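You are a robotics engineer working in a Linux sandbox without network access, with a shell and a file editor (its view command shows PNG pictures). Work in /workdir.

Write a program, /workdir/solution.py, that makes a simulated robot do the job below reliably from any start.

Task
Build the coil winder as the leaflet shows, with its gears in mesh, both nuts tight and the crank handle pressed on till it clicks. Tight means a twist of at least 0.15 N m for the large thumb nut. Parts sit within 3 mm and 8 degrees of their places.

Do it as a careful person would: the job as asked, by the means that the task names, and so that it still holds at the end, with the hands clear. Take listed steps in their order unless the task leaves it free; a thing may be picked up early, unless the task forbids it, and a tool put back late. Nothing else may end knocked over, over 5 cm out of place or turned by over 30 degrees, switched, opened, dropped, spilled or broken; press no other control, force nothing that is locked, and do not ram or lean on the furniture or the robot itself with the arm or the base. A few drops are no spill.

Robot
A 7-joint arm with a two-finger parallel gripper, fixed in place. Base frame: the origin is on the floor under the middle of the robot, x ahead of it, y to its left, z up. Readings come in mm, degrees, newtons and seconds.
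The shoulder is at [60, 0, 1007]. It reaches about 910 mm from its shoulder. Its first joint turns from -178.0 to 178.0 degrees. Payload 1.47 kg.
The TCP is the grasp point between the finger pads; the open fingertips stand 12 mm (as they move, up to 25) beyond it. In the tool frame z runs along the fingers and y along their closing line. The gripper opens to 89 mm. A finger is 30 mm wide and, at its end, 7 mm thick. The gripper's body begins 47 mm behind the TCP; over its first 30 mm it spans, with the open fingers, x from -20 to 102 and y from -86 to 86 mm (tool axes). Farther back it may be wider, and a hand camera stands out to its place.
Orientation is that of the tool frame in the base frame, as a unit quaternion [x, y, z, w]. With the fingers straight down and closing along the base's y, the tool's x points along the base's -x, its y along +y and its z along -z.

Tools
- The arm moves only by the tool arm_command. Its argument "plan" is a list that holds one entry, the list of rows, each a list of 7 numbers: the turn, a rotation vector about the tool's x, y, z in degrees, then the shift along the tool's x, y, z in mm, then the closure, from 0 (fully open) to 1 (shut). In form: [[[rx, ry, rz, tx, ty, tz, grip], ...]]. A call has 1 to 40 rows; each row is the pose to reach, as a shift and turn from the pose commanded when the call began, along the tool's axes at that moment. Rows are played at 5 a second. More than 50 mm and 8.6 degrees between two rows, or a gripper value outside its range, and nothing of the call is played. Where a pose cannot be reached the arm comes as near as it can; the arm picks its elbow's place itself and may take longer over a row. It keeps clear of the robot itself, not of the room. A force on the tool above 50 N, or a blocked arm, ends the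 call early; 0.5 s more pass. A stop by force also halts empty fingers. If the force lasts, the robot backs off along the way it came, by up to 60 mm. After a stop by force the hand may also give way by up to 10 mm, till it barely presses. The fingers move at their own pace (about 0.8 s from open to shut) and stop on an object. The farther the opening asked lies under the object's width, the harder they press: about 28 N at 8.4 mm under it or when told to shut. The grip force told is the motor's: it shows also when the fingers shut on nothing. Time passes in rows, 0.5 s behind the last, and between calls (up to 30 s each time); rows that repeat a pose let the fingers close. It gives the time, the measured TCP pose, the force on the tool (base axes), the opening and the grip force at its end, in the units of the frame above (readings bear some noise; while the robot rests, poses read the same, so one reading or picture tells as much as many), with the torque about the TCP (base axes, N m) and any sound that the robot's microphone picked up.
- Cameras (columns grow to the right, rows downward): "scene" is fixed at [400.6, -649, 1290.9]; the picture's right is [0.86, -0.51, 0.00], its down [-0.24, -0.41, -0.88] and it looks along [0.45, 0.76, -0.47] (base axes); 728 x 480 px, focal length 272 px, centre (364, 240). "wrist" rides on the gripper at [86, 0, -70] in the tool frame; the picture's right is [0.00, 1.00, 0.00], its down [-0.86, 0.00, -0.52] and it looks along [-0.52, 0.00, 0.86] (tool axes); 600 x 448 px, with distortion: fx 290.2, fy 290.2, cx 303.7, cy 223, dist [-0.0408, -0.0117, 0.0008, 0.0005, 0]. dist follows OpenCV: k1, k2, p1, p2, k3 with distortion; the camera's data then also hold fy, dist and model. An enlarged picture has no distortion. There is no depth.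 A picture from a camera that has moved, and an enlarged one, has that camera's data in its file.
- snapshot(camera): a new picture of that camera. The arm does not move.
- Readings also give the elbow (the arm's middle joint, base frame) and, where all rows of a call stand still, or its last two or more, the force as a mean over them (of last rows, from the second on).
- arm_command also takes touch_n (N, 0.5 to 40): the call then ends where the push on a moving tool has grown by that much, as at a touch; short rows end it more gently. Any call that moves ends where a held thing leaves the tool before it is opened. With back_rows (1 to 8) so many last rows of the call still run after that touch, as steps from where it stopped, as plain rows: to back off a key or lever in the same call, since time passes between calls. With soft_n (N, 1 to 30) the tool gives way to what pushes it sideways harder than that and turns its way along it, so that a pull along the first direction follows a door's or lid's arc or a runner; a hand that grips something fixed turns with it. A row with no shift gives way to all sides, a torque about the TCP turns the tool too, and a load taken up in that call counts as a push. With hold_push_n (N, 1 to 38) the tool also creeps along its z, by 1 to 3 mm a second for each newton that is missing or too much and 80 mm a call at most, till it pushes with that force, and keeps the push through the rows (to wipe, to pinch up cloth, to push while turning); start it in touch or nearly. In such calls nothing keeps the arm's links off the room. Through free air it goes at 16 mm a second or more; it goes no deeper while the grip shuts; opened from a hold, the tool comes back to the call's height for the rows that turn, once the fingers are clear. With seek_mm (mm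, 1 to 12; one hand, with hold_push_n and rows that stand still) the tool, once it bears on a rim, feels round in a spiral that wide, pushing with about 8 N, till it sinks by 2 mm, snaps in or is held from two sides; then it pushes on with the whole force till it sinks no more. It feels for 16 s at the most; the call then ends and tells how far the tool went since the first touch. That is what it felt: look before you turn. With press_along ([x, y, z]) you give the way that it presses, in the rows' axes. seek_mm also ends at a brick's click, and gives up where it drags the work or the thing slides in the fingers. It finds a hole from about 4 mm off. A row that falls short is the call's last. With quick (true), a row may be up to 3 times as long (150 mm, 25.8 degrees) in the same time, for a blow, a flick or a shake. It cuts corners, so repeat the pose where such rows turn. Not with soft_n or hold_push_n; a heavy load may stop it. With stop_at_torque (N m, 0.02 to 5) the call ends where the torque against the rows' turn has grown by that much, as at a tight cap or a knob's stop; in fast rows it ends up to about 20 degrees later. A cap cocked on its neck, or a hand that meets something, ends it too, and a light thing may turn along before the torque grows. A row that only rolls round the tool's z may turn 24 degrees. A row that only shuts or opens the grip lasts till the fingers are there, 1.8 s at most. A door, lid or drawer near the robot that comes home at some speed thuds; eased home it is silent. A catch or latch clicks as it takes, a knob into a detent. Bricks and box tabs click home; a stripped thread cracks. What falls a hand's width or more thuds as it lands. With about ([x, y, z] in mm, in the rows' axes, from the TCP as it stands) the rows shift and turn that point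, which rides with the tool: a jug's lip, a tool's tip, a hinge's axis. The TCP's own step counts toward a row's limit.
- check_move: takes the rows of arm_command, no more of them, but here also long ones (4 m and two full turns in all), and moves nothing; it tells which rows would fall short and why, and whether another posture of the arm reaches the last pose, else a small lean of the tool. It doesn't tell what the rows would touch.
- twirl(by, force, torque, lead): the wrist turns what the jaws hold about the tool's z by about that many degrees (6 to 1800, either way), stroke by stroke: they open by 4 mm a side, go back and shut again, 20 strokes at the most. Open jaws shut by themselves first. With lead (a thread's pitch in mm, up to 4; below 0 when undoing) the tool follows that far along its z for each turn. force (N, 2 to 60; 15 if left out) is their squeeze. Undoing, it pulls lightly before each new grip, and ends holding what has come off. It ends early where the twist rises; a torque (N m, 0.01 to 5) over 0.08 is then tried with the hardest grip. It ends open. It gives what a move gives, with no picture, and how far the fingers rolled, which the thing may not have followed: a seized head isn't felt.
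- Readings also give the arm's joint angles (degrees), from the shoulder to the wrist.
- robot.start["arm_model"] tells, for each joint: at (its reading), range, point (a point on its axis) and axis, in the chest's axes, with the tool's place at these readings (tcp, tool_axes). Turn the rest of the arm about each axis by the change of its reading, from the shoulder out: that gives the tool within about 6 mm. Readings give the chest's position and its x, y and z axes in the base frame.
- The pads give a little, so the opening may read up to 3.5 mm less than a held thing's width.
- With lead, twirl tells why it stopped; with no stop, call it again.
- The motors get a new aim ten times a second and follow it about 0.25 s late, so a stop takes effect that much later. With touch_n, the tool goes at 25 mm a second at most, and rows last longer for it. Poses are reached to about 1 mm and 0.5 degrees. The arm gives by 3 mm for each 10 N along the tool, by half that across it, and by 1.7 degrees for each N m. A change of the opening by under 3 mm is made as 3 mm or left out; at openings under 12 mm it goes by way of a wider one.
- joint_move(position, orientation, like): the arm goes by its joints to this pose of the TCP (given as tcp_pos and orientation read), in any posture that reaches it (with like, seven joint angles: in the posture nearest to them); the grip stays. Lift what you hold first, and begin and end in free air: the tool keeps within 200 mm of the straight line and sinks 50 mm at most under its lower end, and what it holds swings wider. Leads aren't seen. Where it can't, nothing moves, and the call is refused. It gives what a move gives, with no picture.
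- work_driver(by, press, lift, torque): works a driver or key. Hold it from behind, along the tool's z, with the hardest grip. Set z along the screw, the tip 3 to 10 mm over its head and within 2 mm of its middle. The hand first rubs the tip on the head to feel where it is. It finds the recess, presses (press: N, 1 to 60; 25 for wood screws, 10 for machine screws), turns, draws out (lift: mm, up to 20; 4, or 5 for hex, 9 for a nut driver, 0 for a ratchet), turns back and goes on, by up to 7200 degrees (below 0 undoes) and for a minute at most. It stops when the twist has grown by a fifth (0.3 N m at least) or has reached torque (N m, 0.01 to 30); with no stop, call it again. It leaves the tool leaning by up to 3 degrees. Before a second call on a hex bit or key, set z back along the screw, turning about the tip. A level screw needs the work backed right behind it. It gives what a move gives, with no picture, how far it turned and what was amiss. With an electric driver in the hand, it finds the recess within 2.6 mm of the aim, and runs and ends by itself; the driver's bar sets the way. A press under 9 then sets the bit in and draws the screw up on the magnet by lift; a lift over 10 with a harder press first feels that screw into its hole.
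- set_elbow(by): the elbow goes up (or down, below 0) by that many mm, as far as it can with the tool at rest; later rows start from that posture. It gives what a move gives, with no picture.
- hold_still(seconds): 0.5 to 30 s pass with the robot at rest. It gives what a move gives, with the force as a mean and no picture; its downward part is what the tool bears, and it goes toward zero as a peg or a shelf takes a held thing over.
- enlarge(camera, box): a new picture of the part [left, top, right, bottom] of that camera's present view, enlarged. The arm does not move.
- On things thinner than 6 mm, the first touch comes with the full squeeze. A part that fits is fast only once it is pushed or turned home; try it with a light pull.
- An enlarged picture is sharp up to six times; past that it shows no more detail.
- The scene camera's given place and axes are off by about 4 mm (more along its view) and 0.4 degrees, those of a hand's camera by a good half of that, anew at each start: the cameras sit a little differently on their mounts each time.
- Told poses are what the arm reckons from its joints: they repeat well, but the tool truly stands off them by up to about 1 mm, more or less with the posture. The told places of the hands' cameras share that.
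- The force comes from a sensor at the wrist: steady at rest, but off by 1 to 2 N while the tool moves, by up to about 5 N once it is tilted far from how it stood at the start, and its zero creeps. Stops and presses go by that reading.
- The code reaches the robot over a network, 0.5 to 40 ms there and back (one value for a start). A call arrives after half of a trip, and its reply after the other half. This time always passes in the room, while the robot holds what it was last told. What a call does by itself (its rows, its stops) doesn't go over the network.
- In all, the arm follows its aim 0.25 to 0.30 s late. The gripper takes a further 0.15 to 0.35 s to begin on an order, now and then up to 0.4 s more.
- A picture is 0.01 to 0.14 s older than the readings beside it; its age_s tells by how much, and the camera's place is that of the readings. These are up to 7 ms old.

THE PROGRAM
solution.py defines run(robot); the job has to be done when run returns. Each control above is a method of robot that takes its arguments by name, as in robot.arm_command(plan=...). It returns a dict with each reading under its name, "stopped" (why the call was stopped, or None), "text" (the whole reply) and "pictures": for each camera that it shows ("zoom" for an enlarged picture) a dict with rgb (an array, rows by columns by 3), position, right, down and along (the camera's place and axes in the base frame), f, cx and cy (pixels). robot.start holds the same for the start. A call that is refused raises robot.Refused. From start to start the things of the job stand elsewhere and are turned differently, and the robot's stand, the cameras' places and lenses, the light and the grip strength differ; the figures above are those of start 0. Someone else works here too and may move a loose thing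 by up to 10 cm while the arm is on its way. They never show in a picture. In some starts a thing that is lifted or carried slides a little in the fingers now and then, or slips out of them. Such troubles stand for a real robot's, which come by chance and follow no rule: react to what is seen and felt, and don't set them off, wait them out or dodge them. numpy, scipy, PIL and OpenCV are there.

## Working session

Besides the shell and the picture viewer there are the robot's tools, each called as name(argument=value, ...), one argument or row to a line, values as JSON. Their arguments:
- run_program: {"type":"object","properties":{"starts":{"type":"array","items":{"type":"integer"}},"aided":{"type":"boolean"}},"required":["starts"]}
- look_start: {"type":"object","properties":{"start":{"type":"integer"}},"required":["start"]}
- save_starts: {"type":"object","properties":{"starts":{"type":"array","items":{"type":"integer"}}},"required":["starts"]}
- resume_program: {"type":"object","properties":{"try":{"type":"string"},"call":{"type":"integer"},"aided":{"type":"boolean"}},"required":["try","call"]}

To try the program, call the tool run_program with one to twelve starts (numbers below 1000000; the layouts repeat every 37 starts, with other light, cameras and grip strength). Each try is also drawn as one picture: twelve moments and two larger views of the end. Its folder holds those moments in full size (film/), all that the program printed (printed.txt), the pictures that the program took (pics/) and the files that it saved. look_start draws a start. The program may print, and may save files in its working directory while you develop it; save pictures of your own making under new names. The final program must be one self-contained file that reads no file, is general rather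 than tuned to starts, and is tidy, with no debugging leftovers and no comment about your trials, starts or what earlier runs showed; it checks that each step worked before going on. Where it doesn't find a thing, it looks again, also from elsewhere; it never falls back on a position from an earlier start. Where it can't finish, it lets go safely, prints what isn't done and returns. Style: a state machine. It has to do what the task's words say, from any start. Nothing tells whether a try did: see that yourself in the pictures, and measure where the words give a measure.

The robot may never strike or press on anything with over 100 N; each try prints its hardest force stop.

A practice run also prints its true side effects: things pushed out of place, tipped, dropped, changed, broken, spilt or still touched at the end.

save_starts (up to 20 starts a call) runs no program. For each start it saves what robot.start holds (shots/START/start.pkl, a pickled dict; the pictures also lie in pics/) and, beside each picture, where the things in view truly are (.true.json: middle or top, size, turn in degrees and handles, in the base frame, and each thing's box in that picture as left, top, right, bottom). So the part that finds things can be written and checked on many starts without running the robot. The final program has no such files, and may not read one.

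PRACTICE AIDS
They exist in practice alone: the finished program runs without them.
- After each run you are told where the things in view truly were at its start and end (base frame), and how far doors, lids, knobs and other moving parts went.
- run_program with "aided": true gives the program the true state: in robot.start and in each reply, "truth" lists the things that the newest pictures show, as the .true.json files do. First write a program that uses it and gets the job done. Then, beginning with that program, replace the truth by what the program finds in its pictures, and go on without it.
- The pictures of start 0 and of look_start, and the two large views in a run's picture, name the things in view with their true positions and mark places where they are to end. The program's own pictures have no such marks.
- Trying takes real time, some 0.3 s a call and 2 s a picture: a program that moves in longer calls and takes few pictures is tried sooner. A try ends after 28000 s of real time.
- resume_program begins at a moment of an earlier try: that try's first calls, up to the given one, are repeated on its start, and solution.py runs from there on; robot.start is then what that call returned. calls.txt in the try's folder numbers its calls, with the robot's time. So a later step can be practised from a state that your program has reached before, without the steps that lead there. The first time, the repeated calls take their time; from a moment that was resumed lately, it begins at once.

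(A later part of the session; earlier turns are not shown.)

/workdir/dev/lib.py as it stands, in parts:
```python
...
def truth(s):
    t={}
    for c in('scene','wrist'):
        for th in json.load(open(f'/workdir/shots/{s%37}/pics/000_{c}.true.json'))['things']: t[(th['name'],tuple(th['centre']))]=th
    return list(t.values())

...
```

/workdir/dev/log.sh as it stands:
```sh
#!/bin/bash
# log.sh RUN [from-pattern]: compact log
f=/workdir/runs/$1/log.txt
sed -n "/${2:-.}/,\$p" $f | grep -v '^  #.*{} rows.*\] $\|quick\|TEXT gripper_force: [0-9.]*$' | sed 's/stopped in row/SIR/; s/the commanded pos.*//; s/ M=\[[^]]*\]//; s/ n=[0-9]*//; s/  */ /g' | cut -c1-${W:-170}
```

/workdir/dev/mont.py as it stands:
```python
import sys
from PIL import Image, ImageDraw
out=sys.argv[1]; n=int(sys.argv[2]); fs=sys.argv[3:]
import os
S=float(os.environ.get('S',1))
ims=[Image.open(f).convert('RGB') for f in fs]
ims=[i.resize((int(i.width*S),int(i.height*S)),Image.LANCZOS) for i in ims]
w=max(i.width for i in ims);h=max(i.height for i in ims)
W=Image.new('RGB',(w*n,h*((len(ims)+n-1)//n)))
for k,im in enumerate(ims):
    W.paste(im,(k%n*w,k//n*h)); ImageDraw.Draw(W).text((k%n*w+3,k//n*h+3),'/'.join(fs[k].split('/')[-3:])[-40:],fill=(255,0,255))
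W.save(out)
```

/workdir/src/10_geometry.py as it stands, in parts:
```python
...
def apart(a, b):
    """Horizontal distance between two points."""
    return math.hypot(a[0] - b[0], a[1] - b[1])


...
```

run_program(
  starts=[0,9,13,14,17,19],
  aided=true,
)

```text
start 0: the program ran to its end; ended at 938 s after 545 calls; force stops 0; side effects: none; picture: runs/025_start0/film.png
truly, at the start (base frame, mm): winder base middle [541.0, 340.0, 755.0], turned -95.0 degrees; orange crank gear middle [422.0, 670.0, 752.0], turned 165.0 degrees; teal double gear middle [399.0, 553.0, 741.0], turned -129.0 degrees; purple riser middle [455.0, 275.0, 736.0], turned -110.0 degrees; yellow spindle gear middle [490.0, 525.0, 746.0], turned -139.0 degrees; walnut top plate middle [597.0, 82.0, 745.0], turned -97.0 degrees; white pillar middle [452.0, 204.0, 743.0], turned -170.0 degrees; red hand wheel middle [427.0, 393.0, 743.0], turned -80.0 degrees; blue bobbin middle [372.0, 97.0, 746.0], turned -13.0 degrees; large thumb nut middle [552.0, 492.0, 737.0], turned 25.0 degrees; large thumb nut middle [480.0, 30.0, 737.0], turned -6.0 degrees; black crank handle middle [495.0, 167.0, 739.0], turned -103.0 degrees
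truly, at the end (base frame, mm): winder base middle [541.0, 340.0, 755.0], turned -95.0 degrees; orange crank gear middle [544.0, 378.0, 766.0], turned 144.0 degrees; teal double gear middle [541.0, 340.0, 754.0], turned -106.0 degrees; walnut top plate middle [541.0, 340.0, 771.0], turned -95.0 degrees; white pillar middle [532.0, 253.0, 755.0], turned 50.0 degrees; red hand wheel middle [544.0, 378.0, 789.0], turned 84.0 degrees; blue bobbin middle [537.0, 302.0, 792.0], turned 17.0 degrees; large thumb nut middle [532.0, 252.0, 780.0], turned 146.0 degrees; black crank handle middle [546.0, 398.0, 803.0], turned 116.0 degrees; nylon standoff middle [420.0, -340.0, 736.0], turned -90.0 degrees; nylon standoff middle [420.0, -295.0, 736.0], turned -90.0 degrees; nylon standoff middle [420.0, -250.0, 736.0], turned -90.0 degrees; green terminal plug middle [539.0, -330.0, 747.0], turned -90.0 degrees; nylon standoff middle [420.0, -205.0, 736.0], turned -90.0 degrees; green terminal plug middle [539.0, -290.0, 747.0], turned -90.0 degrees; yellow relay middle [539.0, -250.0, 750.0], turned -90.0 degrees
setback: the handle is not seen at its place
not done: the handle on the wheel

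start 9: the program ran to its end; ended at 250 s after 146 calls; force stops 0; side effects: none; picture: runs/025_start9/film.png
truly, at the start (base frame, mm): winder base middle [506.0, 324.0, 755.0], turned -49.0 degrees; orange crank gear middle [306.0, 233.0, 752.0], turned -76.0 degrees; teal double gear middle [300.0, 424.0, 741.0], turned 134.0 degrees; purple riser middle [379.0, 281.0, 736.0], turned -36.0 degrees; yellow spindle gear middle [218.0, 464.0, 746.0], turned -176.0 degrees; walnut top plate middle [724.0, 161.0, 745.0], turned -52.0 degrees; white pillar middle [270.0, 506.0, 743.0], turned -113.0 degrees; white pillar middle [172.0, 368.0, 743.0], turned -37.0 degrees; red hand wheel middle [572.0, 133.0, 743.0], turned -85.0 degrees; blue bobbin middle [649.0, 70.0, 746.0], turned -102.0 degrees; large thumb nut middle [455.0, 44.0, 737.0], turned 22.0 degrees; large thumb nut middle [384.0, 201.0, 737.0], turned 102.0 degrees; black crank handle middle [745.0, -2.0, 739.0], turned 22.0 degrees; plate rest middle [724.0, 161.0, 736.0], turned -52.0 degrees
truly, at the end (base frame, mm): winder base middle [506.0, 324.0, 755.0], turned -49.0 degrees; orange crank gear middle [480.0, 353.0, 766.0], turned -169.0 degrees; teal double gear middle [506.0, 324.0, 754.0], turned 31.0 degrees; purple riser middle [531.0, 295.0, 750.0], turned -94.0 degrees; yellow spindle gear middle [218.0, 464.0, 746.0], turned -176.0 degrees; walnut top plate middle [724.0, 161.0, 745.0], turned -52.0 degrees; white pillar middle [270.0, 506.0, 743.0], turned -113.0 degrees; white pillar middle [172.0, 368.0, 743.0], turned -37.0 degrees; red hand wheel middle [572.0, 133.0, 743.0], turned -85.0 degrees; blue bobbin middle [649.0, 70.0, 746.0], turned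 -102.0 degrees; large thumb nut middle [455.0, 44.0, 737.0], turned 22.0 degrees; large thumb nut middle [384.0, 201.0, 737.0], turned 102.0 degrees; black crank handle middle [745.0, -2.0, 739.0], turned 22.0 degrees
setback: the teal gear is not seen at its place
not done: the teal gear on the middle pin; the yellow gear on the riser; the pillar at the orange end; the pillar at the yellow end; the top plate; the nut at the orange end; the nut at the yellow end; the wheel on the orange gear; the bobbin on the yellow gear; the handle on the wheel

start 13: the program ran to its end; ended at 1163 s after 687 calls; force stops 0; side effects: cu plug0 tipped; cu caddy was pushed out of place; cu plug0 was pushed out of place; picture: runs/025_start13/film.png
truly, at the start (base frame, mm): winder base middle [628.0, 270.0, 755.0], turned 100.0 degrees; orange crank gear middle [468.0, 242.0, 752.0], turned 10.0 degrees; teal double gear middle [537.0, 459.0, 741.0], turned -85.0 degrees; purple riser middle [681.0, 447.0, 736.0], turned -63.0 degrees; yellow spindle gear middle [443.0, 499.0, 746.0], turned -173.0 degrees; walnut top plate middle [664.0, -43.0, 745.0], turned -94.0 degrees; white pillar middle [515.0, 316.0, 743.0], turned 31.0 degrees; white pillar middle [504.0, 178.0, 743.0], turned 15.0 degrees; red hand wheel middle [513.0, 94.0, 743.0], turned -33.0 degrees; blue bobbin middle [483.0, 12.0, 746.0], turned 166.0 degrees; large thumb nut middle [549.0, -2.0, 737.0], turned 85.0 degrees; large thumb nut middle [560.0, -154.0, 737.0], turned -101.0 degrees; black crank handle middle [435.0, -132.0, 739.0], turned 167.0 degrees
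truly, at the end (base frame, mm): winder base middle [628.0, 270.0, 755.0], turned 100.0 degrees; orange crank gear middle [635.0, 232.0, 766.0], turned 41.0 degrees; teal double gear middle [628.0, 270.0, 754.0], turned -40.0 degrees; walnut top plate middle [628.0, 270.0, 771.0], turned 100.0 degrees; white pillar middle [644.0, 184.0, 755.0], turned 45.0 degrees; red hand wheel middle [635.0, 232.0, 789.0], turned -79.0 degrees; blue bobbin middle [622.0, 308.0, 792.0], turned -106.0 degrees; large thumb nut middle [643.0, 183.0, 780.0], turned -133.0 degrees; black crank handle middle [639.0, 213.0, 803.0], turned -172.0 degrees; yellow relay middle [458.0, -194.0, 756.0], turned -100.0 degrees; stepper driver middle [513.0, -182.0, 754.0], turned -99.0 degrees; stepper driver middle [505.0, -225.0, 756.0], turned -99.0 degrees; blue fuse middle [465.0, -155.0, 751.0], turned -100.0 degrees; stepper driver middle [520.0, -138.0, 751.0], turned -100.0 degrees; stepper driver middle [497.0, -268.0, 759.0], turned -100.0 degrees; red fuse middle [471.0, -117.0, 748.0], turned -100.0 degrees
setback: the handle is not seen at its place
not done: the handle on the wheel

start 14: the program ran to its end; ended at 253 s after 158 calls; force stops 0; side effects: none; picture: runs/025_start14/film.png
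truly, at the start (base frame, mm): winder base middle [695.0, 281.0, 755.0], turned -96.0 degrees; orange crank gear middle [597.0, 454.0, 752.0], turned -127.0 degrees; teal double gear middle [548.0, 630.0, 741.0], turned 36.0 degrees; purple riser middle [527.0, 354.0, 736.0], turned 39.0 degrees; yellow spindle gear middle [653.0, 596.0, 746.0], turned -4.0 degrees; walnut top plate middle [717.0, 45.0, 745.0], turned -94.0 degrees; white pillar middle [510.0, 160.0, 743.0], turned 159.0 degrees; white pillar middle [474.0, 425.0, 743.0], turned 101.0 degrees; red hand wheel middle [568.0, -17.0, 743.0], turned -32.0 degrees; blue bobbin middle [566.0, 122.0, 746.0], turned -162.0 degrees; large thumb nut middle [481.0, 281.0, 737.0], turned 123.0 degrees; large thumb nut middle [694.0, 456.0, 737.0], turned -72.0 degrees; black crank handle middle [453.0, 123.0, 739.0], turned -180.0 degrees
truly, at the end (base frame, mm): winder base middle [695.0, 281.0, 755.0], turned -97.0 degrees; orange crank gear middle [699.0, 319.0, 766.0], turned -96.0 degrees; teal double gear middle [695.0, 281.0, 754.0], turned 23.0 degrees; purple riser middle [691.0, 243.0, 750.0], turned 83.0 degrees; walnut top plate middle [717.0, 45.0, 745.0], turned -94.0 degrees; white pillar middle [510.0, 160.0, 743.0], turned 159.0 degrees; white pillar middle [474.0, 425.0, 743.0], turned 101.0 degrees; red hand wheel middle [568.0, -17.0, 743.0], turned -32.0 degrees; blue bobbin middle [566.0, 122.0, 746.0], turned -162.0 degrees; large thumb nut middle [481.0, 281.0, 737.0], turned 123.0 degrees; black crank handle middle [453.0, 123.0, 739.0], turned -180.0 degrees; nylon standoff middle [520.0, -255.0, 736.0], turned -90.0 degrees; red fuse middle [639.0, -220.0, 747.0], turned -90.0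 degrees; nylon standoff middle [520.0, -300.0, 736.0], turned -90.0 degrees; blue fuse middle [639.0, -260.0, 747.0], turned -90.0 degrees; nylon standoff middle [520.0, -345.0, 736.0], turned -90.0 degrees
setback: the teal gear is not seen at its place
not done: the teal gear on the middle pin; the yellow gear on the riser; the pillar at the orange end; the pillar at the yellow end; the top plate; the nut at the orange end; the nut at the yellow end; the wheel on the orange gear; the bobbin on the yellow gear; the handle on the wheel

start 17: the program ran to its end; ended at 258 s after 163 calls; force stops 0; side effects: none; picture: runs/025_start17/film.png
truly, at the start (base frame, mm): winder base middle [547.0, 190.0, 755.0], turned 19.0 degrees; orange crank gear middle [503.0, 522.0, 752.0], turned -174.0 degrees; teal double gear middle [608.0, 599.0, 741.0], turned 178.0 degrees; purple riser middle [584.0, 365.0, 736.0], turned -143.0 degrees; yellow spindle gear middle [602.0, 492.0, 746.0], turned -38.0 degrees; walnut top plate middle [672.0, -42.0, 745.0], turned -82.0 degrees; white pillar middle [410.0, 411.0, 743.0], turned -79.0 degrees; white pillar middle [676.0, 321.0, 743.0], turned 139.0 degrees; red hand wheel middle [444.0, 349.0, 743.0], turned -78.0 degrees; blue bobbin middle [601.0, 34.0, 746.0], turned -91.0 degrees; large thumb nut middle [527.0, 9.0, 737.0], turned -154.0 degrees; large thumb nut middle [575.0, -21.0, 737.0], turned 20.0 degrees; black crank handle middle [536.0, 68.0, 739.0], turned 107.0 degrees
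truly, at the end (base frame, mm): winder base middle [547.0, 190.0, 755.0], turned 19.0 degrees; orange crank gear middle [511.0, 178.0, 766.0], turned 139.0 degrees; teal double gear middle [547.0, 190.0, 754.0], turned 180.0 degrees; purple riser middle [583.0, 203.0, 750.0], turned -144.0 degrees; yellow spindle gear middle [602.0, 492.0, 746.0], turned -38.0 degrees; walnut top plate middle [672.0, -42.0, 745.0], turned -82.0 degrees; white pillar middle [410.0, 411.0, 743.0], turned -79.0 degrees; white pillar middle [676.0, 321.0, 743.0], turned 139.0 degrees; red hand wheel middle [444.0, 349.0, 743.0], turned -78.0 degrees; blue bobbin middle [601.0, 34.0, 746.0], turned -91.0 degrees; large thumb nut middle [527.0, 9.0, 737.0], turned -154.0 degrees; large thumb nut middle [575.0, -21.0, 737.0], turned 20.0 degrees; black crank handle middle [536.0, 68.0, 739.0], turned 107.0 degrees; red fuse middle [589.0, -270.0, 747.0], turned -90.0 degrees; nylon standoff middle [470.0, -305.0, 736.0], turned -90.0 degrees; blue fuse middle [589.0, -310.0, 747.0], turned -90.0 degrees
setback: the teal gear is not seen at its place
not done: the teal gear on the middle pin; the yellow gear on the riser; the pillar at the orange end; the pillar at the yellow end; the top plate; the nut at the orange end; the nut at the yellow end; the wheel on the orange gear; the bobbin on the yellow gear; the handle on the wheel

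start 19: the program ran to its end; ended at 1065 s after 654 calls; force stops 0; side effects: none; picture: runs/025_start19/film.png
truly, at the start (base frame, mm): winder base middle [627.0, 260.0, 755.0], turned -83.0 degrees; orange crank gear middle [539.0, 553.0, 752.0], turned 90.0 degrees; teal double gear middle [551.0, 451.0, 741.0], turned 26.0 degrees; purple riser middle [593.0, 521.0, 736.0], turned 50.0 degrees; yellow spindle gear middle [436.0, 333.0, 746.0], turned -120.0 degrees; walnut top plate middle [657.0, 3.0, 745.0], turned -88.0 degrees; white pillar middle [528.0, 200.0, 743.0], turned 130.0 degrees; white pillar middle [429.0, 593.0, 743.0], turned -129.0 degrees; red hand wheel middle [489.0, 135.0, 743.0], turned 96.0 degrees; blue bobbin middle [426.0, 36.0, 746.0], turned 76.0 degrees; large thumb nut middle [584.0, -51.0, 737.0], turned -79.0 degrees; large thumb nut middle [523.0, 299.0, 737.0], turned -4.0 degrees; black crank handle middle [478.0, 216.0, 739.0], turned -101.0 degrees; nylon standoff middle [470.0, -305.0, 736.0], turned -90.0 degrees; red fuse middle [589.0, -270.0, 747.0], turned -90.0 degrees; nylon standoff middle [470.0, -350.0, 736.0], turned -90.0 degrees
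truly, at the end (base frame, mm): winder base middle [626.0, 260.0, 755.0], turned -83.0 degrees; orange crank gear middle [621.0, 298.0, 766.0], turned 97.0 degrees; teal double gear middle [626.0, 260.0, 754.0], turned 67.0 degrees; walnut top plate middle [626.0, 261.0, 771.0], turned 97.0 degrees; white pillar middle [637.0, 173.0, 755.0], turned -62.0 degrees; red hand wheel middle [621.0, 298.0, 789.0], turned 97.0 degrees; blue bobbin middle [631.0, 222.0, 792.0], turned 134.0 degrees; large thumb nut middle [637.0, 173.0, 780.0], turned 64.0 degrees; large thumb nut middle [615.0, 348.0, 780.0], turned 78.0 degrees; black crank handle middle [619.0, 318.0, 803.0], turned 93.0 degrees; red fuse middle [589.0, -270.0, 747.0], turned -90.0 degrees; nylon standoff middle [470.0, -305.0, 736.0], turned -90.0 degrees; blue fuse middle [589.0, -310.0, 747.0], turned -90.0 degrees; nylon standoff middle [470.0, -350.0, 736.0], turned -90.0 degrees; yellow relay middle [589.0, -350.0, 750.0], turned -90.0 degrees; stepper driver middle [641.0, -284.0, 749.0], turned -90.0 degrees
setback: the handle is not seen at its place
not done: the handle on the wheel
```

```bash
cd /workdir && W=150 dev/log.sh 025_start9 'release the teal' | head -30; echo; W=150 dev/log.sh 025_start0 'release the handle' | head -40; echo;  grep -n '^==\|SETBACK\|TRUTH\|^grasp' runs/025_start13/log.txt | sed -n '/handle/,$p' | cut -c1-150
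```

```text
== call 87 t=151.6 release the teal gear on the middle pin
== call 89 t=154.9 check the teal gear on the middle pin
 fit037 refined q=0.78 d=[ 0.01 -0.05 0. 0. -0. 0.08] at=[505.94 324.91 729.97] yaw=-48.4 tilt=0.0
 fit038 refined q=0.78 d=[ 0. -0.05 0. 0. -0. 0.09] at=[505.94 324.91 729.97] yaw=-48.4 tilt=0.0
 fit039 fit_turned q=0.12 d=[-0.22 0.32 -0.43 -0. -0. 0.23] at=[506.33 324.03 750.94] yaw=166.7 tilt=0.0
over 7.9731893098743285
SETBACK the teal gear is not seen at its place
== call 91 t=154.9 recover the teal gear on the middle pin
 #94 hold_still {'seconds': 2} rows= t=159.8 p=[505.9, 324.8, 825.6] F=[0.0, 0.0, 0.4] w=64.4 q=[27, 26, 10, 108, -6, 47, 78] 
 TEXT [None] mean force: [0.04, 0.02, 0.39] | gripper_force: 0.2
== call 95 t=159.8 locate the teal gear on the middle pin
== call 95 t=159.8 survey the teal gear on the middle pin
 TEXT [None] gripper_force: 0.1
== call 111 t=189.8 locate the teal gear on the middle pin
== call 111 t=189.8 survey the teal gear on the middle pin
 TEXT [None] gripper_force: 0.0
== call 127 t=217.2 locate the teal gear on the middle pin
== call 127 t=217.2 survey the teal gear on the middle pin
 TEXT [None] gripper_force: 0.1
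== call 143 t=245.0 locate the teal gear on the middle pin
== call 143 t=245.0 give_up the teal gear on the middle pin
== call 143 t=245.0 retire the teal gear on the middle pin

== call 491 t=833.8 release the handle on the wheel
== call 493 t=837.1 check the handle on the wheel
 fit193 refined q=0.70 d=[ 0.24 -0.36 -0. -0. -0. -0.06] at=[540.93 340.01 730.17] yaw=-95.1 tilt=0.0
 fit194 refined q=0.70 d=[ 0.23 -0.37 -0. -0. -0. -0.08] at=[540.92 340. 730.17] yaw=-95.2 tilt=0.0
 fit195 fit_turned q=0.87 d=[ 0.3 -0.22 -0.03 -0. -0. 0.53] at=[544.17 378.07 775.64] yaw=-94.1 tilt=0.0
 fit196 fit_turned q=0.00 d=[0. 0. 0. 0. 0. 0.] at=[542. 358.87 794.67] yaw=-5.1 tilt=0.0
over 7.0
SETBACK the handle is not seen at its place
== call 496 t=837.1 recover the handle on the wheel
 #499 hold_still {'seconds': 2} rows= t=842.2 p=[546.3, 399.1, 864.9] F=[-0.1, -0.4, -0.2] w=27.2 q=[19, 40, 28, 82, -20, 63, 5] 
 TEXT [None] mean force: [-0.11, -0.34, -0.16] | gripper_force: 0.0
== call 500 t=842.2 locate the handle on the wheel
== call 502 t=846.0 locate the handle on the wheel
== call 504 t=852.8 locate the handle on the wheel
== call 504 t=852.8 survey the handle on the wheel
 TEXT [None] gripper_force: 0.1
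== call 520 t=882.3 locate the handle on the wheel
== call 522 t=892.3 locate the handle on the wheel
== call 522 t=892.3 survey the handle on the wheel
 TEXT [None] gripper_force: 0.2
== call 538 t=921.7 locate the handle on the wheel
== call 540 t=927.4 locate the handle on the wheel
== call 542 t=931.6 locate the handle on the wheel
== call 542 t=931.6 give_up the handle on the wheel
== call 542 t=931.6 retire the handle on the wheel

706:== call 520 t=857.1 locate the handle on the wheel
708:== call 522 t=862.3 locate the handle on the wheel
714:== call 525 t=869.2 pick the handle on the wheel
715:grasp 8.8 (np.float64(6.0528565545757544), np.float64(-11.999999999999998)) True 87.10415682443396
724:== call 533 t=883.4 set_down the handle on the wheel
730:  TRUTH black crank handle [532.0, -105.0, 743.0] yaw 108.0 tilt 0
733:== call 540 t=898.4 locate the handle on the wheel
737:== call 543 t=902.9 pick the handle on the wheel
738:grasp 0.1 (np.float64(12.556126119116698), np.float64(5.857135152470648e-31)) False 0.0001653016907101612
747:== call 551 t=915.5 aim the handle on the wheel
757:== call 559 t=925.1 insert the handle on the wheel
761:== call 560 t=928.4 release the handle on the wheel
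764:== call 562 t=931.4 check the handle on the wheel
770:SETBACK the handle is not seen at its place
771:== call 565 t=931.4 recover the handle on the wheel
776:== call 569 t=936.7 locate the handle on the wheel
778:== call 571 t=942.8 locate the handle on the wheel
781:== call 574 t=954.9 locate the handle on the wheel
787:== call 577 t=960.8 locate the handle on the wheel
793:== call 580 t=964.7 locate the handle on the wheel
795:== call 582 t=968.1 locate the handle on the wheel
797:== call 584 t=972.0 locate the handle on the wheel
799:== call 586 t=976.5 locate the handle on the wheel
801:== call 588 t=979.0 locate the handle on the wheel
802:== call 588 t=979.0 survey the handle on the wheel
813:== call 604 t=1009.2 locate the handle on the wheel
815:== call 606 t=1016.2 locate the handle on the wheel
821:== call 609 t=1019.7 locate the handle on the wheel
827:== call 612 t=1023.6 locate the handle on the wheel
829:== call 614 t=1027.0 locate the handle on the wheel
831:== call 616 t=1032.1 locate the handle on the wheel
837:== call 619 t=1037.2 pick the handle on the wheel
838:grasp 24.2 (np.float64(-60.7243091710053), np.float64(1.7214234562395618e-30)) True 92.63284844898838
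852:== call 627 t=1051.6 set_down the handle on the wheel
867:== call 635 t=1065.1 locate the handle on the wheel
873:== call 638 t=1067.2 locate the handle on the wheel
875:== call 640 t=1074.7 locate the handle on the wheel
881:== call 643 t=1082.3 locate the handle on the wheel
887:== call 646 t=1087.7 locate the handle on the wheel
889:== call 648 t=1091.2 locate the handle on the wheel
891:== call 650 t=1093.6 locate the handle on the wheel
893:== call 652 t=1098.2 locate the handle on the wheel
894:== call 652 t=1098.2 survey the handle on the wheel
905:== call 668 t=1129.1 locate the handle on the wheel
906:== call 668 t=1129.1 survey the handle on the wheel
917:== call 684 t=1157.3 locate the handle on the wheel
918:== call 684 t=1157.3 give_up the handle on the wheel
919:== call 684 t=1157.3 retire the handle on the wheel
```

```bash
cd /workdir && sed -n 831,868p runs/025_start13/log.txt | cut -c1-200; ls runs/025_start9/*.jpg | tail -3; cat dev/lib.py dev/ed.py
```

```text
== call 616 t=1032.1 locate the handle on the wheel
  #617  {} rows=21 t=1037.2 p=[647.1, -337.1, 827.4] F=[-0.5, -0.2, -0.1] M=[0.03, -0.08, -0.02] w=32.0 q=[-22, 51, -13, 66, 11, 64, 45] 
 fit195 fit_turned q=0.34 n=158 d=[ 0.29  0.66 -0.96  0.    0.    0.  ] at=[ 642.63 -330.02  729.04] yaw=0.0 tilt=0.0
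 fit196 fit_fallen q=0.36 n=138 d=[-0.1   0.17 -0.21 -0.    0.   -0.  ] at=[ 641.45 -329.92  756.69] yaw=180.0 tilt=180.0
 fit197 fit_fallen q=0.40 n=161 d=[-0.44 -0.65  0.08  0.01  0.57 -0.3 ] at=[ 655.59 -336.73  738.45] yaw=179.5 tilt=87.4
 fit198 fit_fallen q=0.47 n=171 d=[-0.32  1.42  0.14 -0.02  0.63 -0.63] at=[ 628.73 -334.67  739.45] yaw=179.8 tilt=92.6
== call 619 t=1037.2 pick the handle on the wheel
grasp 24.2 (np.float64(-60.7243091710053), np.float64(1.7214234562395618e-30)) True 92.63284844898838
  #620  {} rows=7 t=1042.6 p=[641.9, -334.8, 821.4] F=[-0.2, -0.1, 0.1] M=[0.02, -0.03, -0.02] w=41.1 q=[-21, 50, -15, 68, 13, 64, 54] 
  #621  {'touch_n': 6} rows=14 t=1046.0 p=[642.4, -335.1, 758.5] F=[-1.6, 0.8, 3.6] M=[0.01, 0.08, -0.04] w=41.5 q=[-21, 56, -14, 69, 14, 57, 54] 
  #622  {} rows=2 t=1047.0 p=[642.9, -335.4, 758.6] F=[-1.1, 0.2, 7.4] M=[0.13, 0.17, -0.01] w=41.5 q=[-21, 56, -14, 70, 14, 56, 54] 
  #623  {} rows=2 t=1048.0 p=[642.9, -335.5, 758.5] F=[-1.5, 0.0, 9.5] M=[0.05, 0.18, 0.01] w=41.5 q=[-21, 56, -14, 69, 14, 57, 54] 
 fit199 pick q=0.25 n=144 d=[-0.56 -0.19 -0.34  0.02  0.37  0.46] at=[ 628.18 -334.86  739.11] yaw=179.8 tilt=93.0
  #625  {} rows=2 t=1049.6 p=[643.7, -335.3, 759.8] F=[0.6, 0.2, 10.0] M=[0.06, 0.17, -0.08] w=26.5 q=[-21, 55, -14, 70, 14, 56, 54] 
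  #626  {} rows=7 t=1051.6 p=[640.8, -334.4, 816.1] F=[-0.5, -0.3, -1.6] M=[0.07, -0.12, -0.02] w=26.5 q=[-21, 50, -15, 69, 13, 62, 54] 
 fit200 fit_held q=0.23 n=96 d=[-0.85  0.27  0.16  0.01 -1.62  0.  ] at=[ 626.43 -333.22  796.56] yaw=164.4 tilt=91.1
 fit201 fit_held q=0.33 n=99 d=[-0.38  0.87  0.49 -0.42  4.9   0.  ] at=[ 627.03 -320.72  796.89] yaw=-179.2 tilt=97.7
 fit202 fit_held q=0.37 n=97 d=[-0.01  3.04 -3.05 -0.11  2.16 -0.  ] at=[ 627.4  -318.64  793.34] yaw=123.9 tilt=94.8
 fit203 fit_held q=0.34 n=97 d=[-0.26  0.05  0.93 -1.02  3.48  0.  ] at=[ 627.16 -321.45  797.35] yaw=-129.2 tilt=96.3
 fit204 fit_held q=0.44 n=99 d=[ 0.24  3.31 -4.01 -1.14  0.36 -0.  ] at=[ 627.65 -318.45  792.36] yaw=102.7 tilt=92.9
 fit205 fit_held q=0.35 n=96 d=[-0.2   0.29  0.65 -0.3   3.26  0.  ] at=[ 627.21 -321.13  797.07] yaw=-113.7 tilt=96.0
== call 627 t=1051.6 set_down the handle on the wheel
  #628  {} rows=14 t=1055.2 p=[512.2, -184.3, 831.8] F=[0.1, 0.0, -0.4] M=[0.08, -0.05, -0.02] w=26.5 q=[8, 15, -26, 126, -10, 39, 91] 
 fit206 fit_held q=0.40 n=98 d=[-0.29 -0.21  0.69 -0.22  0.54 -0.  ] at=[ 500.87 -172.64  805.81] yaw=179.9 tilt=93.3
 fit207 fit_held q=0.43 n=106 d=[-0.34 -0.97  1.76 -0.78  1.3  -0.  ] at=[ 501.74 -168.59  800.57] yaw=-172.3 tilt=93.9
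 fit208 fit_held q=0.41 n=109 d=[-0.33 -0.49  0.91 -0.31  1.93  0.  ] at=[ 501.6  -168.89  801.11] yaw=116.6 tilt=94.6
 fit209 fit_held q=0.47 n=107 d=[-0.26 -0.92  1.49 -0.12  0.54  0.  ] at=[ 501.84 -168.45  800.31] yaw=-124.6 tilt=93.3
 fit210 fit_held q=0.40 n=108 d=[-0.55 -0.81  1.83  0.08  2.98 -0.  ] at=[ 501.37 -169.31  802.  ] yaw=102.5 tilt=95.5
 fit211 fit_held q=0.45 n=106 d=[-0.1  -0.23 -0.    0.11  0.08  0.  ] at=[ 501.89 -168.35  800.21] yaw=-112.5 tilt=92.9
  #630  {'touch_n': 6} rows=12 t=1058.5 p=[511.9, -184.7, 776.4] F=[-1.0, -0.9, 4.9] M=[0.51, 0.19, 0.08] w=26.5 q=[5, 22, -24, 127, -6, 31, 89] 
  #631  {'touch_n': 2} rows=22 t=1060.3 p=[511.7, -184.1, 774.0] F=[0.0, 0.2, 0.5] M=[0.18, 0.0, -0.04] w=26.5 q=[5, 22, -24, 127, -6, 30, 89] stopped in row 6: the force on the tool changed by as muc
    TEXT [None] gripper_force: 27.8
  #632  {'touch_n': 5} rows=19 t=1061.7 p=[511.5, -183.8, 774.2] F=[0.1, -0.5, 2.0] M=[0.3, 0.1, -0.02] w=26.5 q=[5, 22, -24, 127, -7, 30, 90] stopped in row 5: the force on the tool changed by as muc
    TEXT [None] gripper_force: 28.1
  #633  {} rows=2 t=1063.1 p=[511.4, -183.7, 774.1] F=[-0.1, -0.2, 1.0] M=[0.08, -0.03, -0.02] w=40.8 q=[6, 22, -24, 128, -7, 29, 90] 
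  #634  {} rows=7 t=1065.1 p=[511.6, -183.5, 839.6] F=[0.3, 0.0, 0.9] M=[0.04, 0.02, -0.03] w=40.8 q=[8, 13, -26, 126, -10, 39, 91] 
== call 635 t=1065.1 locate the handle on the wheel
  #636  {} rows=6 t=1067.2 p=[518.9, -146.2, 825.9] F=[-0.3, 0.0, 0.0] M=[-0.01, -0.06, -0.02] w=32.0 q=[3, 15, -21, 125, 8, 42, 77] 
runs/025_start9/fit037_refined.jpg
runs/025_start9/fit038_refined.jpg
runs/025_start9/fit039_fit_turned.jpg
import glob,pickle,json,sys,re
for f in sorted(glob.glob('/workdir/src/*.py')): exec(compile(open(f).read(),f,'exec'))
from PIL import Image
np.set_printoptions(precision=2,suppress=True,linewidth=160)
def draw(view,shape,T,others=(),S=1,im=None):
    if im is None: im=cv2.resize(view.rgb,None,fx=S,fy=S,interpolation=cv2.INTER_CUBIC)
    p,t=view.edges(shape,T,others)
    for u in view.project(apply(T,p)): cv2.circle(im,tuple(np.round(((u+.5)*S-.5)*16).astype(int)),16,(0,255,0),-1,cv2.LINE_AA,4)
    return im
def save(ims,name,n=3):
    h=max(i.shape[0] for i in ims);w=max(i.shape[1] for i in ims)
    W=np.zeros((h*((len(ims)+n-1)//n),w*n,3),np.uint8)
    for k,i in enumerate(ims): W[k//n*h:k//n*h+i.shape[0],k%n*w:k%n*w+i.shape[1]]=i
    Image.fromarray(W).save(name)
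def loadpic(path):
    d=json.load(open(path[:-4]+'.json')); d={k:(np.array(v) if isinstance(v,list) else v) for k,v in d.items()}
    d['rgb']=np.array(Image.open(path).convert('RGB')); return d
def truth(s):
    t={}
    for c in('scene','wrist'):
        for th in json.load(open(f'/workdir/shots/{s%37}/pics/000_{c}.true.json'))['things']: t[(th['name'],tuple(th['centre']))]=th
    return list(t.values())

def fitviews(run, n):
    """(record, views) of fit number n in a run folder"""
    rec = pickle.load(open(f'/workdir/runs/{run}/fits.pkl', 'rb'))[n]; out = []
    for v in rec['views']:
        for j in sorted(glob.glob(f'/workdir/runs/{run}/pics/*.json')):
            d = json.load(open(j))
            if 'f' in d and abs(d['f'] - v['f']) < .2 and abs(d['cx'] - .5 - v['cx']) < .2 and np.abs(np.array(d['position']) - v['told'][:3, 3]).max() < .06:
                w = View(loadpic(j[:-5] + '.png'), np.eye(4), v['opening']); w.camera = v['camera']; out.append(w); break
    return rec, out

_x = open('/workdir/dev/x_dev.py').read()
exec(_x[_x.index('KINDS = ['):_x.index('RESUME = None')])
def loadstate(run, call=None, state=None):
    """the job's attributes at a call (or at the last entry into a state)"""
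    S = pickle.load(open(f'/workdir/runs/{run}/states.pkl', 'rb'))
    if call is None: call = max(k for k, v in S.items() if state in (None, v['state']))
    job = Job.__new__(Job); job.__dict__.update(unpack(S[call]['job'])); job.room.__dict__.setdefault('snags', []); job.correction = unpack(S[call]['correction']); return job
def say(*a): pass
def sub(f, a, b, n=1):
    s=open(f).read(); assert s.count(a)>=1, (f,a); s=s.replace(a,b,n); open(f,'w').write(s)
def cut(f, a, b, new):
    s=open(f).read(); i=s.index(a); j=s.index(b,i) if b else len(s); open(f,'w').write(s[:i]+new+s[j:])
```

View /workdir/runs/025_start9/fit039_fit_turned.jpg

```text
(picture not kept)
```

```bash
cd /workdir && python3 - <<'E'
import glob,re,collections
Q=collections.defaultdict(list)
for f in sorted(glob.glob('runs/02[345]_*/log.txt')):
    state=None;best=None
    for l in open(f):
        if l.startswith('=='):
            new=l.split()[4]; name=' '.join(l.split()[5:])
            if state=='locate' and best is not None: Q[(prev.split(' on ')[0].split(' at ')[0],new=='pick')].append(best)
            state=new;best=None;prev=name
        m=re.match(r' fit\d+ (\w+) q=([\d.]+)',l)
        if m and state=='locate': best=max(best or 0,float(m[2]))
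for k,v in sorted(Q.items()): print(k,sorted(v)[:30])
E
python3 - <<'E'
exec(open('/workdir/dev/lib.py').read())
kit=('crank gear','double gear','spindle gear','riser','top plate','pillar','hand wheel','bobbin','thumb nut','crank handle')
for s in range(20):
    t=truth(s); b=[x for x in t if 'winder base' in x['name']]
    if not b: continue
    b=np.array(b[0]['centre'])
    k=[x for x in t if any(w in x['name'] for w in kit)]
    o=[x for x in t if not any(w in x['name'] for w in kit+('winder base','plate rest','leaflet'))]
    print(s,'kit max',round(max(apart(x['centre'],b) for x in k)),'others min',[(x['name'][:12],round(apart(x['centre'],b))) for x in sorted(o,key=lambda x:apart(x['centre'],b))[:2]])
E
```

```text
('the bobbin', True) [0.71, 0.79, 0.89, 0.89, 0.9, 0.9, 0.91, 0.92, 0.92, 0.93, 0.94, 0.95, 0.96]
('the handle', False) [0.02, 0.02, 0.1, 0.1, 0.1, 0.1, 0.13, 0.14, 0.14, 0.15, 0.18, 0.19, 0.2, 0.22, 0.23, 0.24, 0.25, 0.27, 0.27, 0.28, 0.31, 0.31, 0.32, 0.32, 0.32, 0.33, 0.35, 0.38, 0.43, 0.44]
('the handle', True) [0.47, 0.66, 0.68, 0.69, 0.72, 0.72, 0.73, 0.73, 0.73, 0.74, 0.75, 0.76, 0.76, 0.77, 0.77, 0.78, 0.78, 0.79, 0.79, 0.79, 0.81, 0.82, 0.84, 0.88, 0.88, 0.89, 0.9, 0.9, 0.91, 0.91]
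('the nut', False) [0.19, 0.2]
('the nut', True) [0.66, 0.68, 0.71, 0.72, 0.72, 0.73, 0.73, 0.74, 0.74, 0.74, 0.75, 0.75, 0.76, 0.77, 0.78, 0.79, 0.79, 0.79, 0.79, 0.8, 0.81, 0.81, 0.81, 0.82, 0.83, 0.83, 0.84, 0.84]
('the orange gear', True) [0.89, 0.9, 0.91, 0.91, 0.92, 0.92, 0.92, 0.92, 0.92, 0.93, 0.93, 0.93, 0.93, 0.93, 0.93, 0.93, 0.93, 0.94, 0.94, 0.94, 0.95, 0.95, 0.96, 0.96, 0.97, 0.98]
('the pillar', False) [0, 0, 0, 0.03, 0.03, 0.04, 0.04, 0.04, 0.05, 0.07, 0.1, 0.11, 0.11, 0.11, 0.11, 0.12, 0.14, 0.14, 0.15, 0.15, 0.15, 0.15, 0.16, 0.17, 0.17, 0.18, 0.18, 0.19, 0.19, 0.2]
('the pillar', True) [0.69, 0.69, 0.7, 0.71, 0.72, 0.76, 0.77, 0.77, 0.78, 0.78, 0.78, 0.79, 0.81, 0.82, 0.82, 0.82, 0.82, 0.82, 0.83, 0.83, 0.83, 0.84, 0.84, 0.85, 0.86, 0.86, 0.87, 0.88, 0.88, 0.88]
('the riser', True) [0.84, 0.86, 0.88, 0.89, 0.9, 0.93, 0.93, 0.94, 0.95, 0.95, 0.95, 0.95, 0.95, 0.95, 0.96, 0.96, 0.96, 0.97, 0.97, 0.97, 0.98, 0.98, 0.98, 0.98, 0.98, 0.99, 1.0]
('the teal gear', True) [0.99, 1.0, 1.0, 1.0, 1.0, 1.0, 1.0, 1.0, 1.0, 1.0, 1.0, 1.0, 1.0, 1.0, 1.0, 1.0, 1.0, 1.0, 1.0, 1.0, 1.0, 1.0, 1.0, 1.0, 1.0, 1.0, 1.0, 1.0, 1.0]
('the top plate', False) [0.98, 0.98, 0.98, 0.98, 0.98, 0.99, 0.99, 0.99, 0.99, 0.99, 0.99, 0.99, 0.99, 0.99, 1.0, 1.0]
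('the top plate', True) [0.95, 0.96, 0.97, 0.97, 0.98, 0.98, 0.99, 0.99, 0.99, 0.99, 0.99, 0.99, 0.99, 0.99, 1.0, 1.0, 1.0, 1.0, 1.0]
('the wheel', True) [0.82, 0.83, 0.84, 0.84, 0.85, 0.86, 0.86, 0.88, 0.89, 0.89, 0.9, 0.9, 0.92, 0.93]
('the yellow gear', False) [0, 0, 0.11, 0.11, 0.12, 0.13, 0.14, 0.15, 0.15, 0.16, 0.16, 0.16, 0.16, 0.17, 0.18, 0.18, 0.18, 0.18, 0.19, 0.19, 0.19, 0.2, 0.21, 0.22, 0.22, 0.22, 0.23, 0.24, 0.24, 0.25]
('the yellow gear', True) [0.73, 0.73, 0.74, 0.75, 0.76, 0.76, 0.76, 0.76, 0.76, 0.76, 0.77, 0.78, 0.78, 0.79, 0.79, 0.79, 0.8, 0.8, 0.8, 0.8, 0.81, 0.81, 0.82]
0 kit max 351 others min []
1 kit max 407 others min []
2 kit max 434 others min []
3 kit max 396 others min []
4 kit max 334 others min []
5 kit max 412 others min []
6 kit max 442 others min []
7 kit max 392 others min []
8 kit max 404 others min []
9 kit max 404 others min []
10 kit max 383 others min [('red fuse', 511), ('nylon stando', 562)]
11 kit max 490 others min []
12 kit max 392 others min []
13 kit max 446 others min []
14 kit max 379 others min []
15 kit max 454 others min [('red fuse', 540), ('nylon stando', 589)]
16 kit max 422 others min []
17 kit max 414 others min []
18 kit max 383 others min []
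19 kit max 387 others min [('red fuse', 531), ('nylon stando', 586)]
```

```bash
cd /workdir && S=0.7 python3 dev/mont.py /tmp/m.png 3 runs/025_start13/fit198*.jpg runs/025_start13/fit199*.jpg $(ls runs/025_start13/fit*fit_fallen.jpg | head -12 | tail -4) && ls runs/025_start13/fit*fit_fallen.jpg | wc -l
```

```text
33
```

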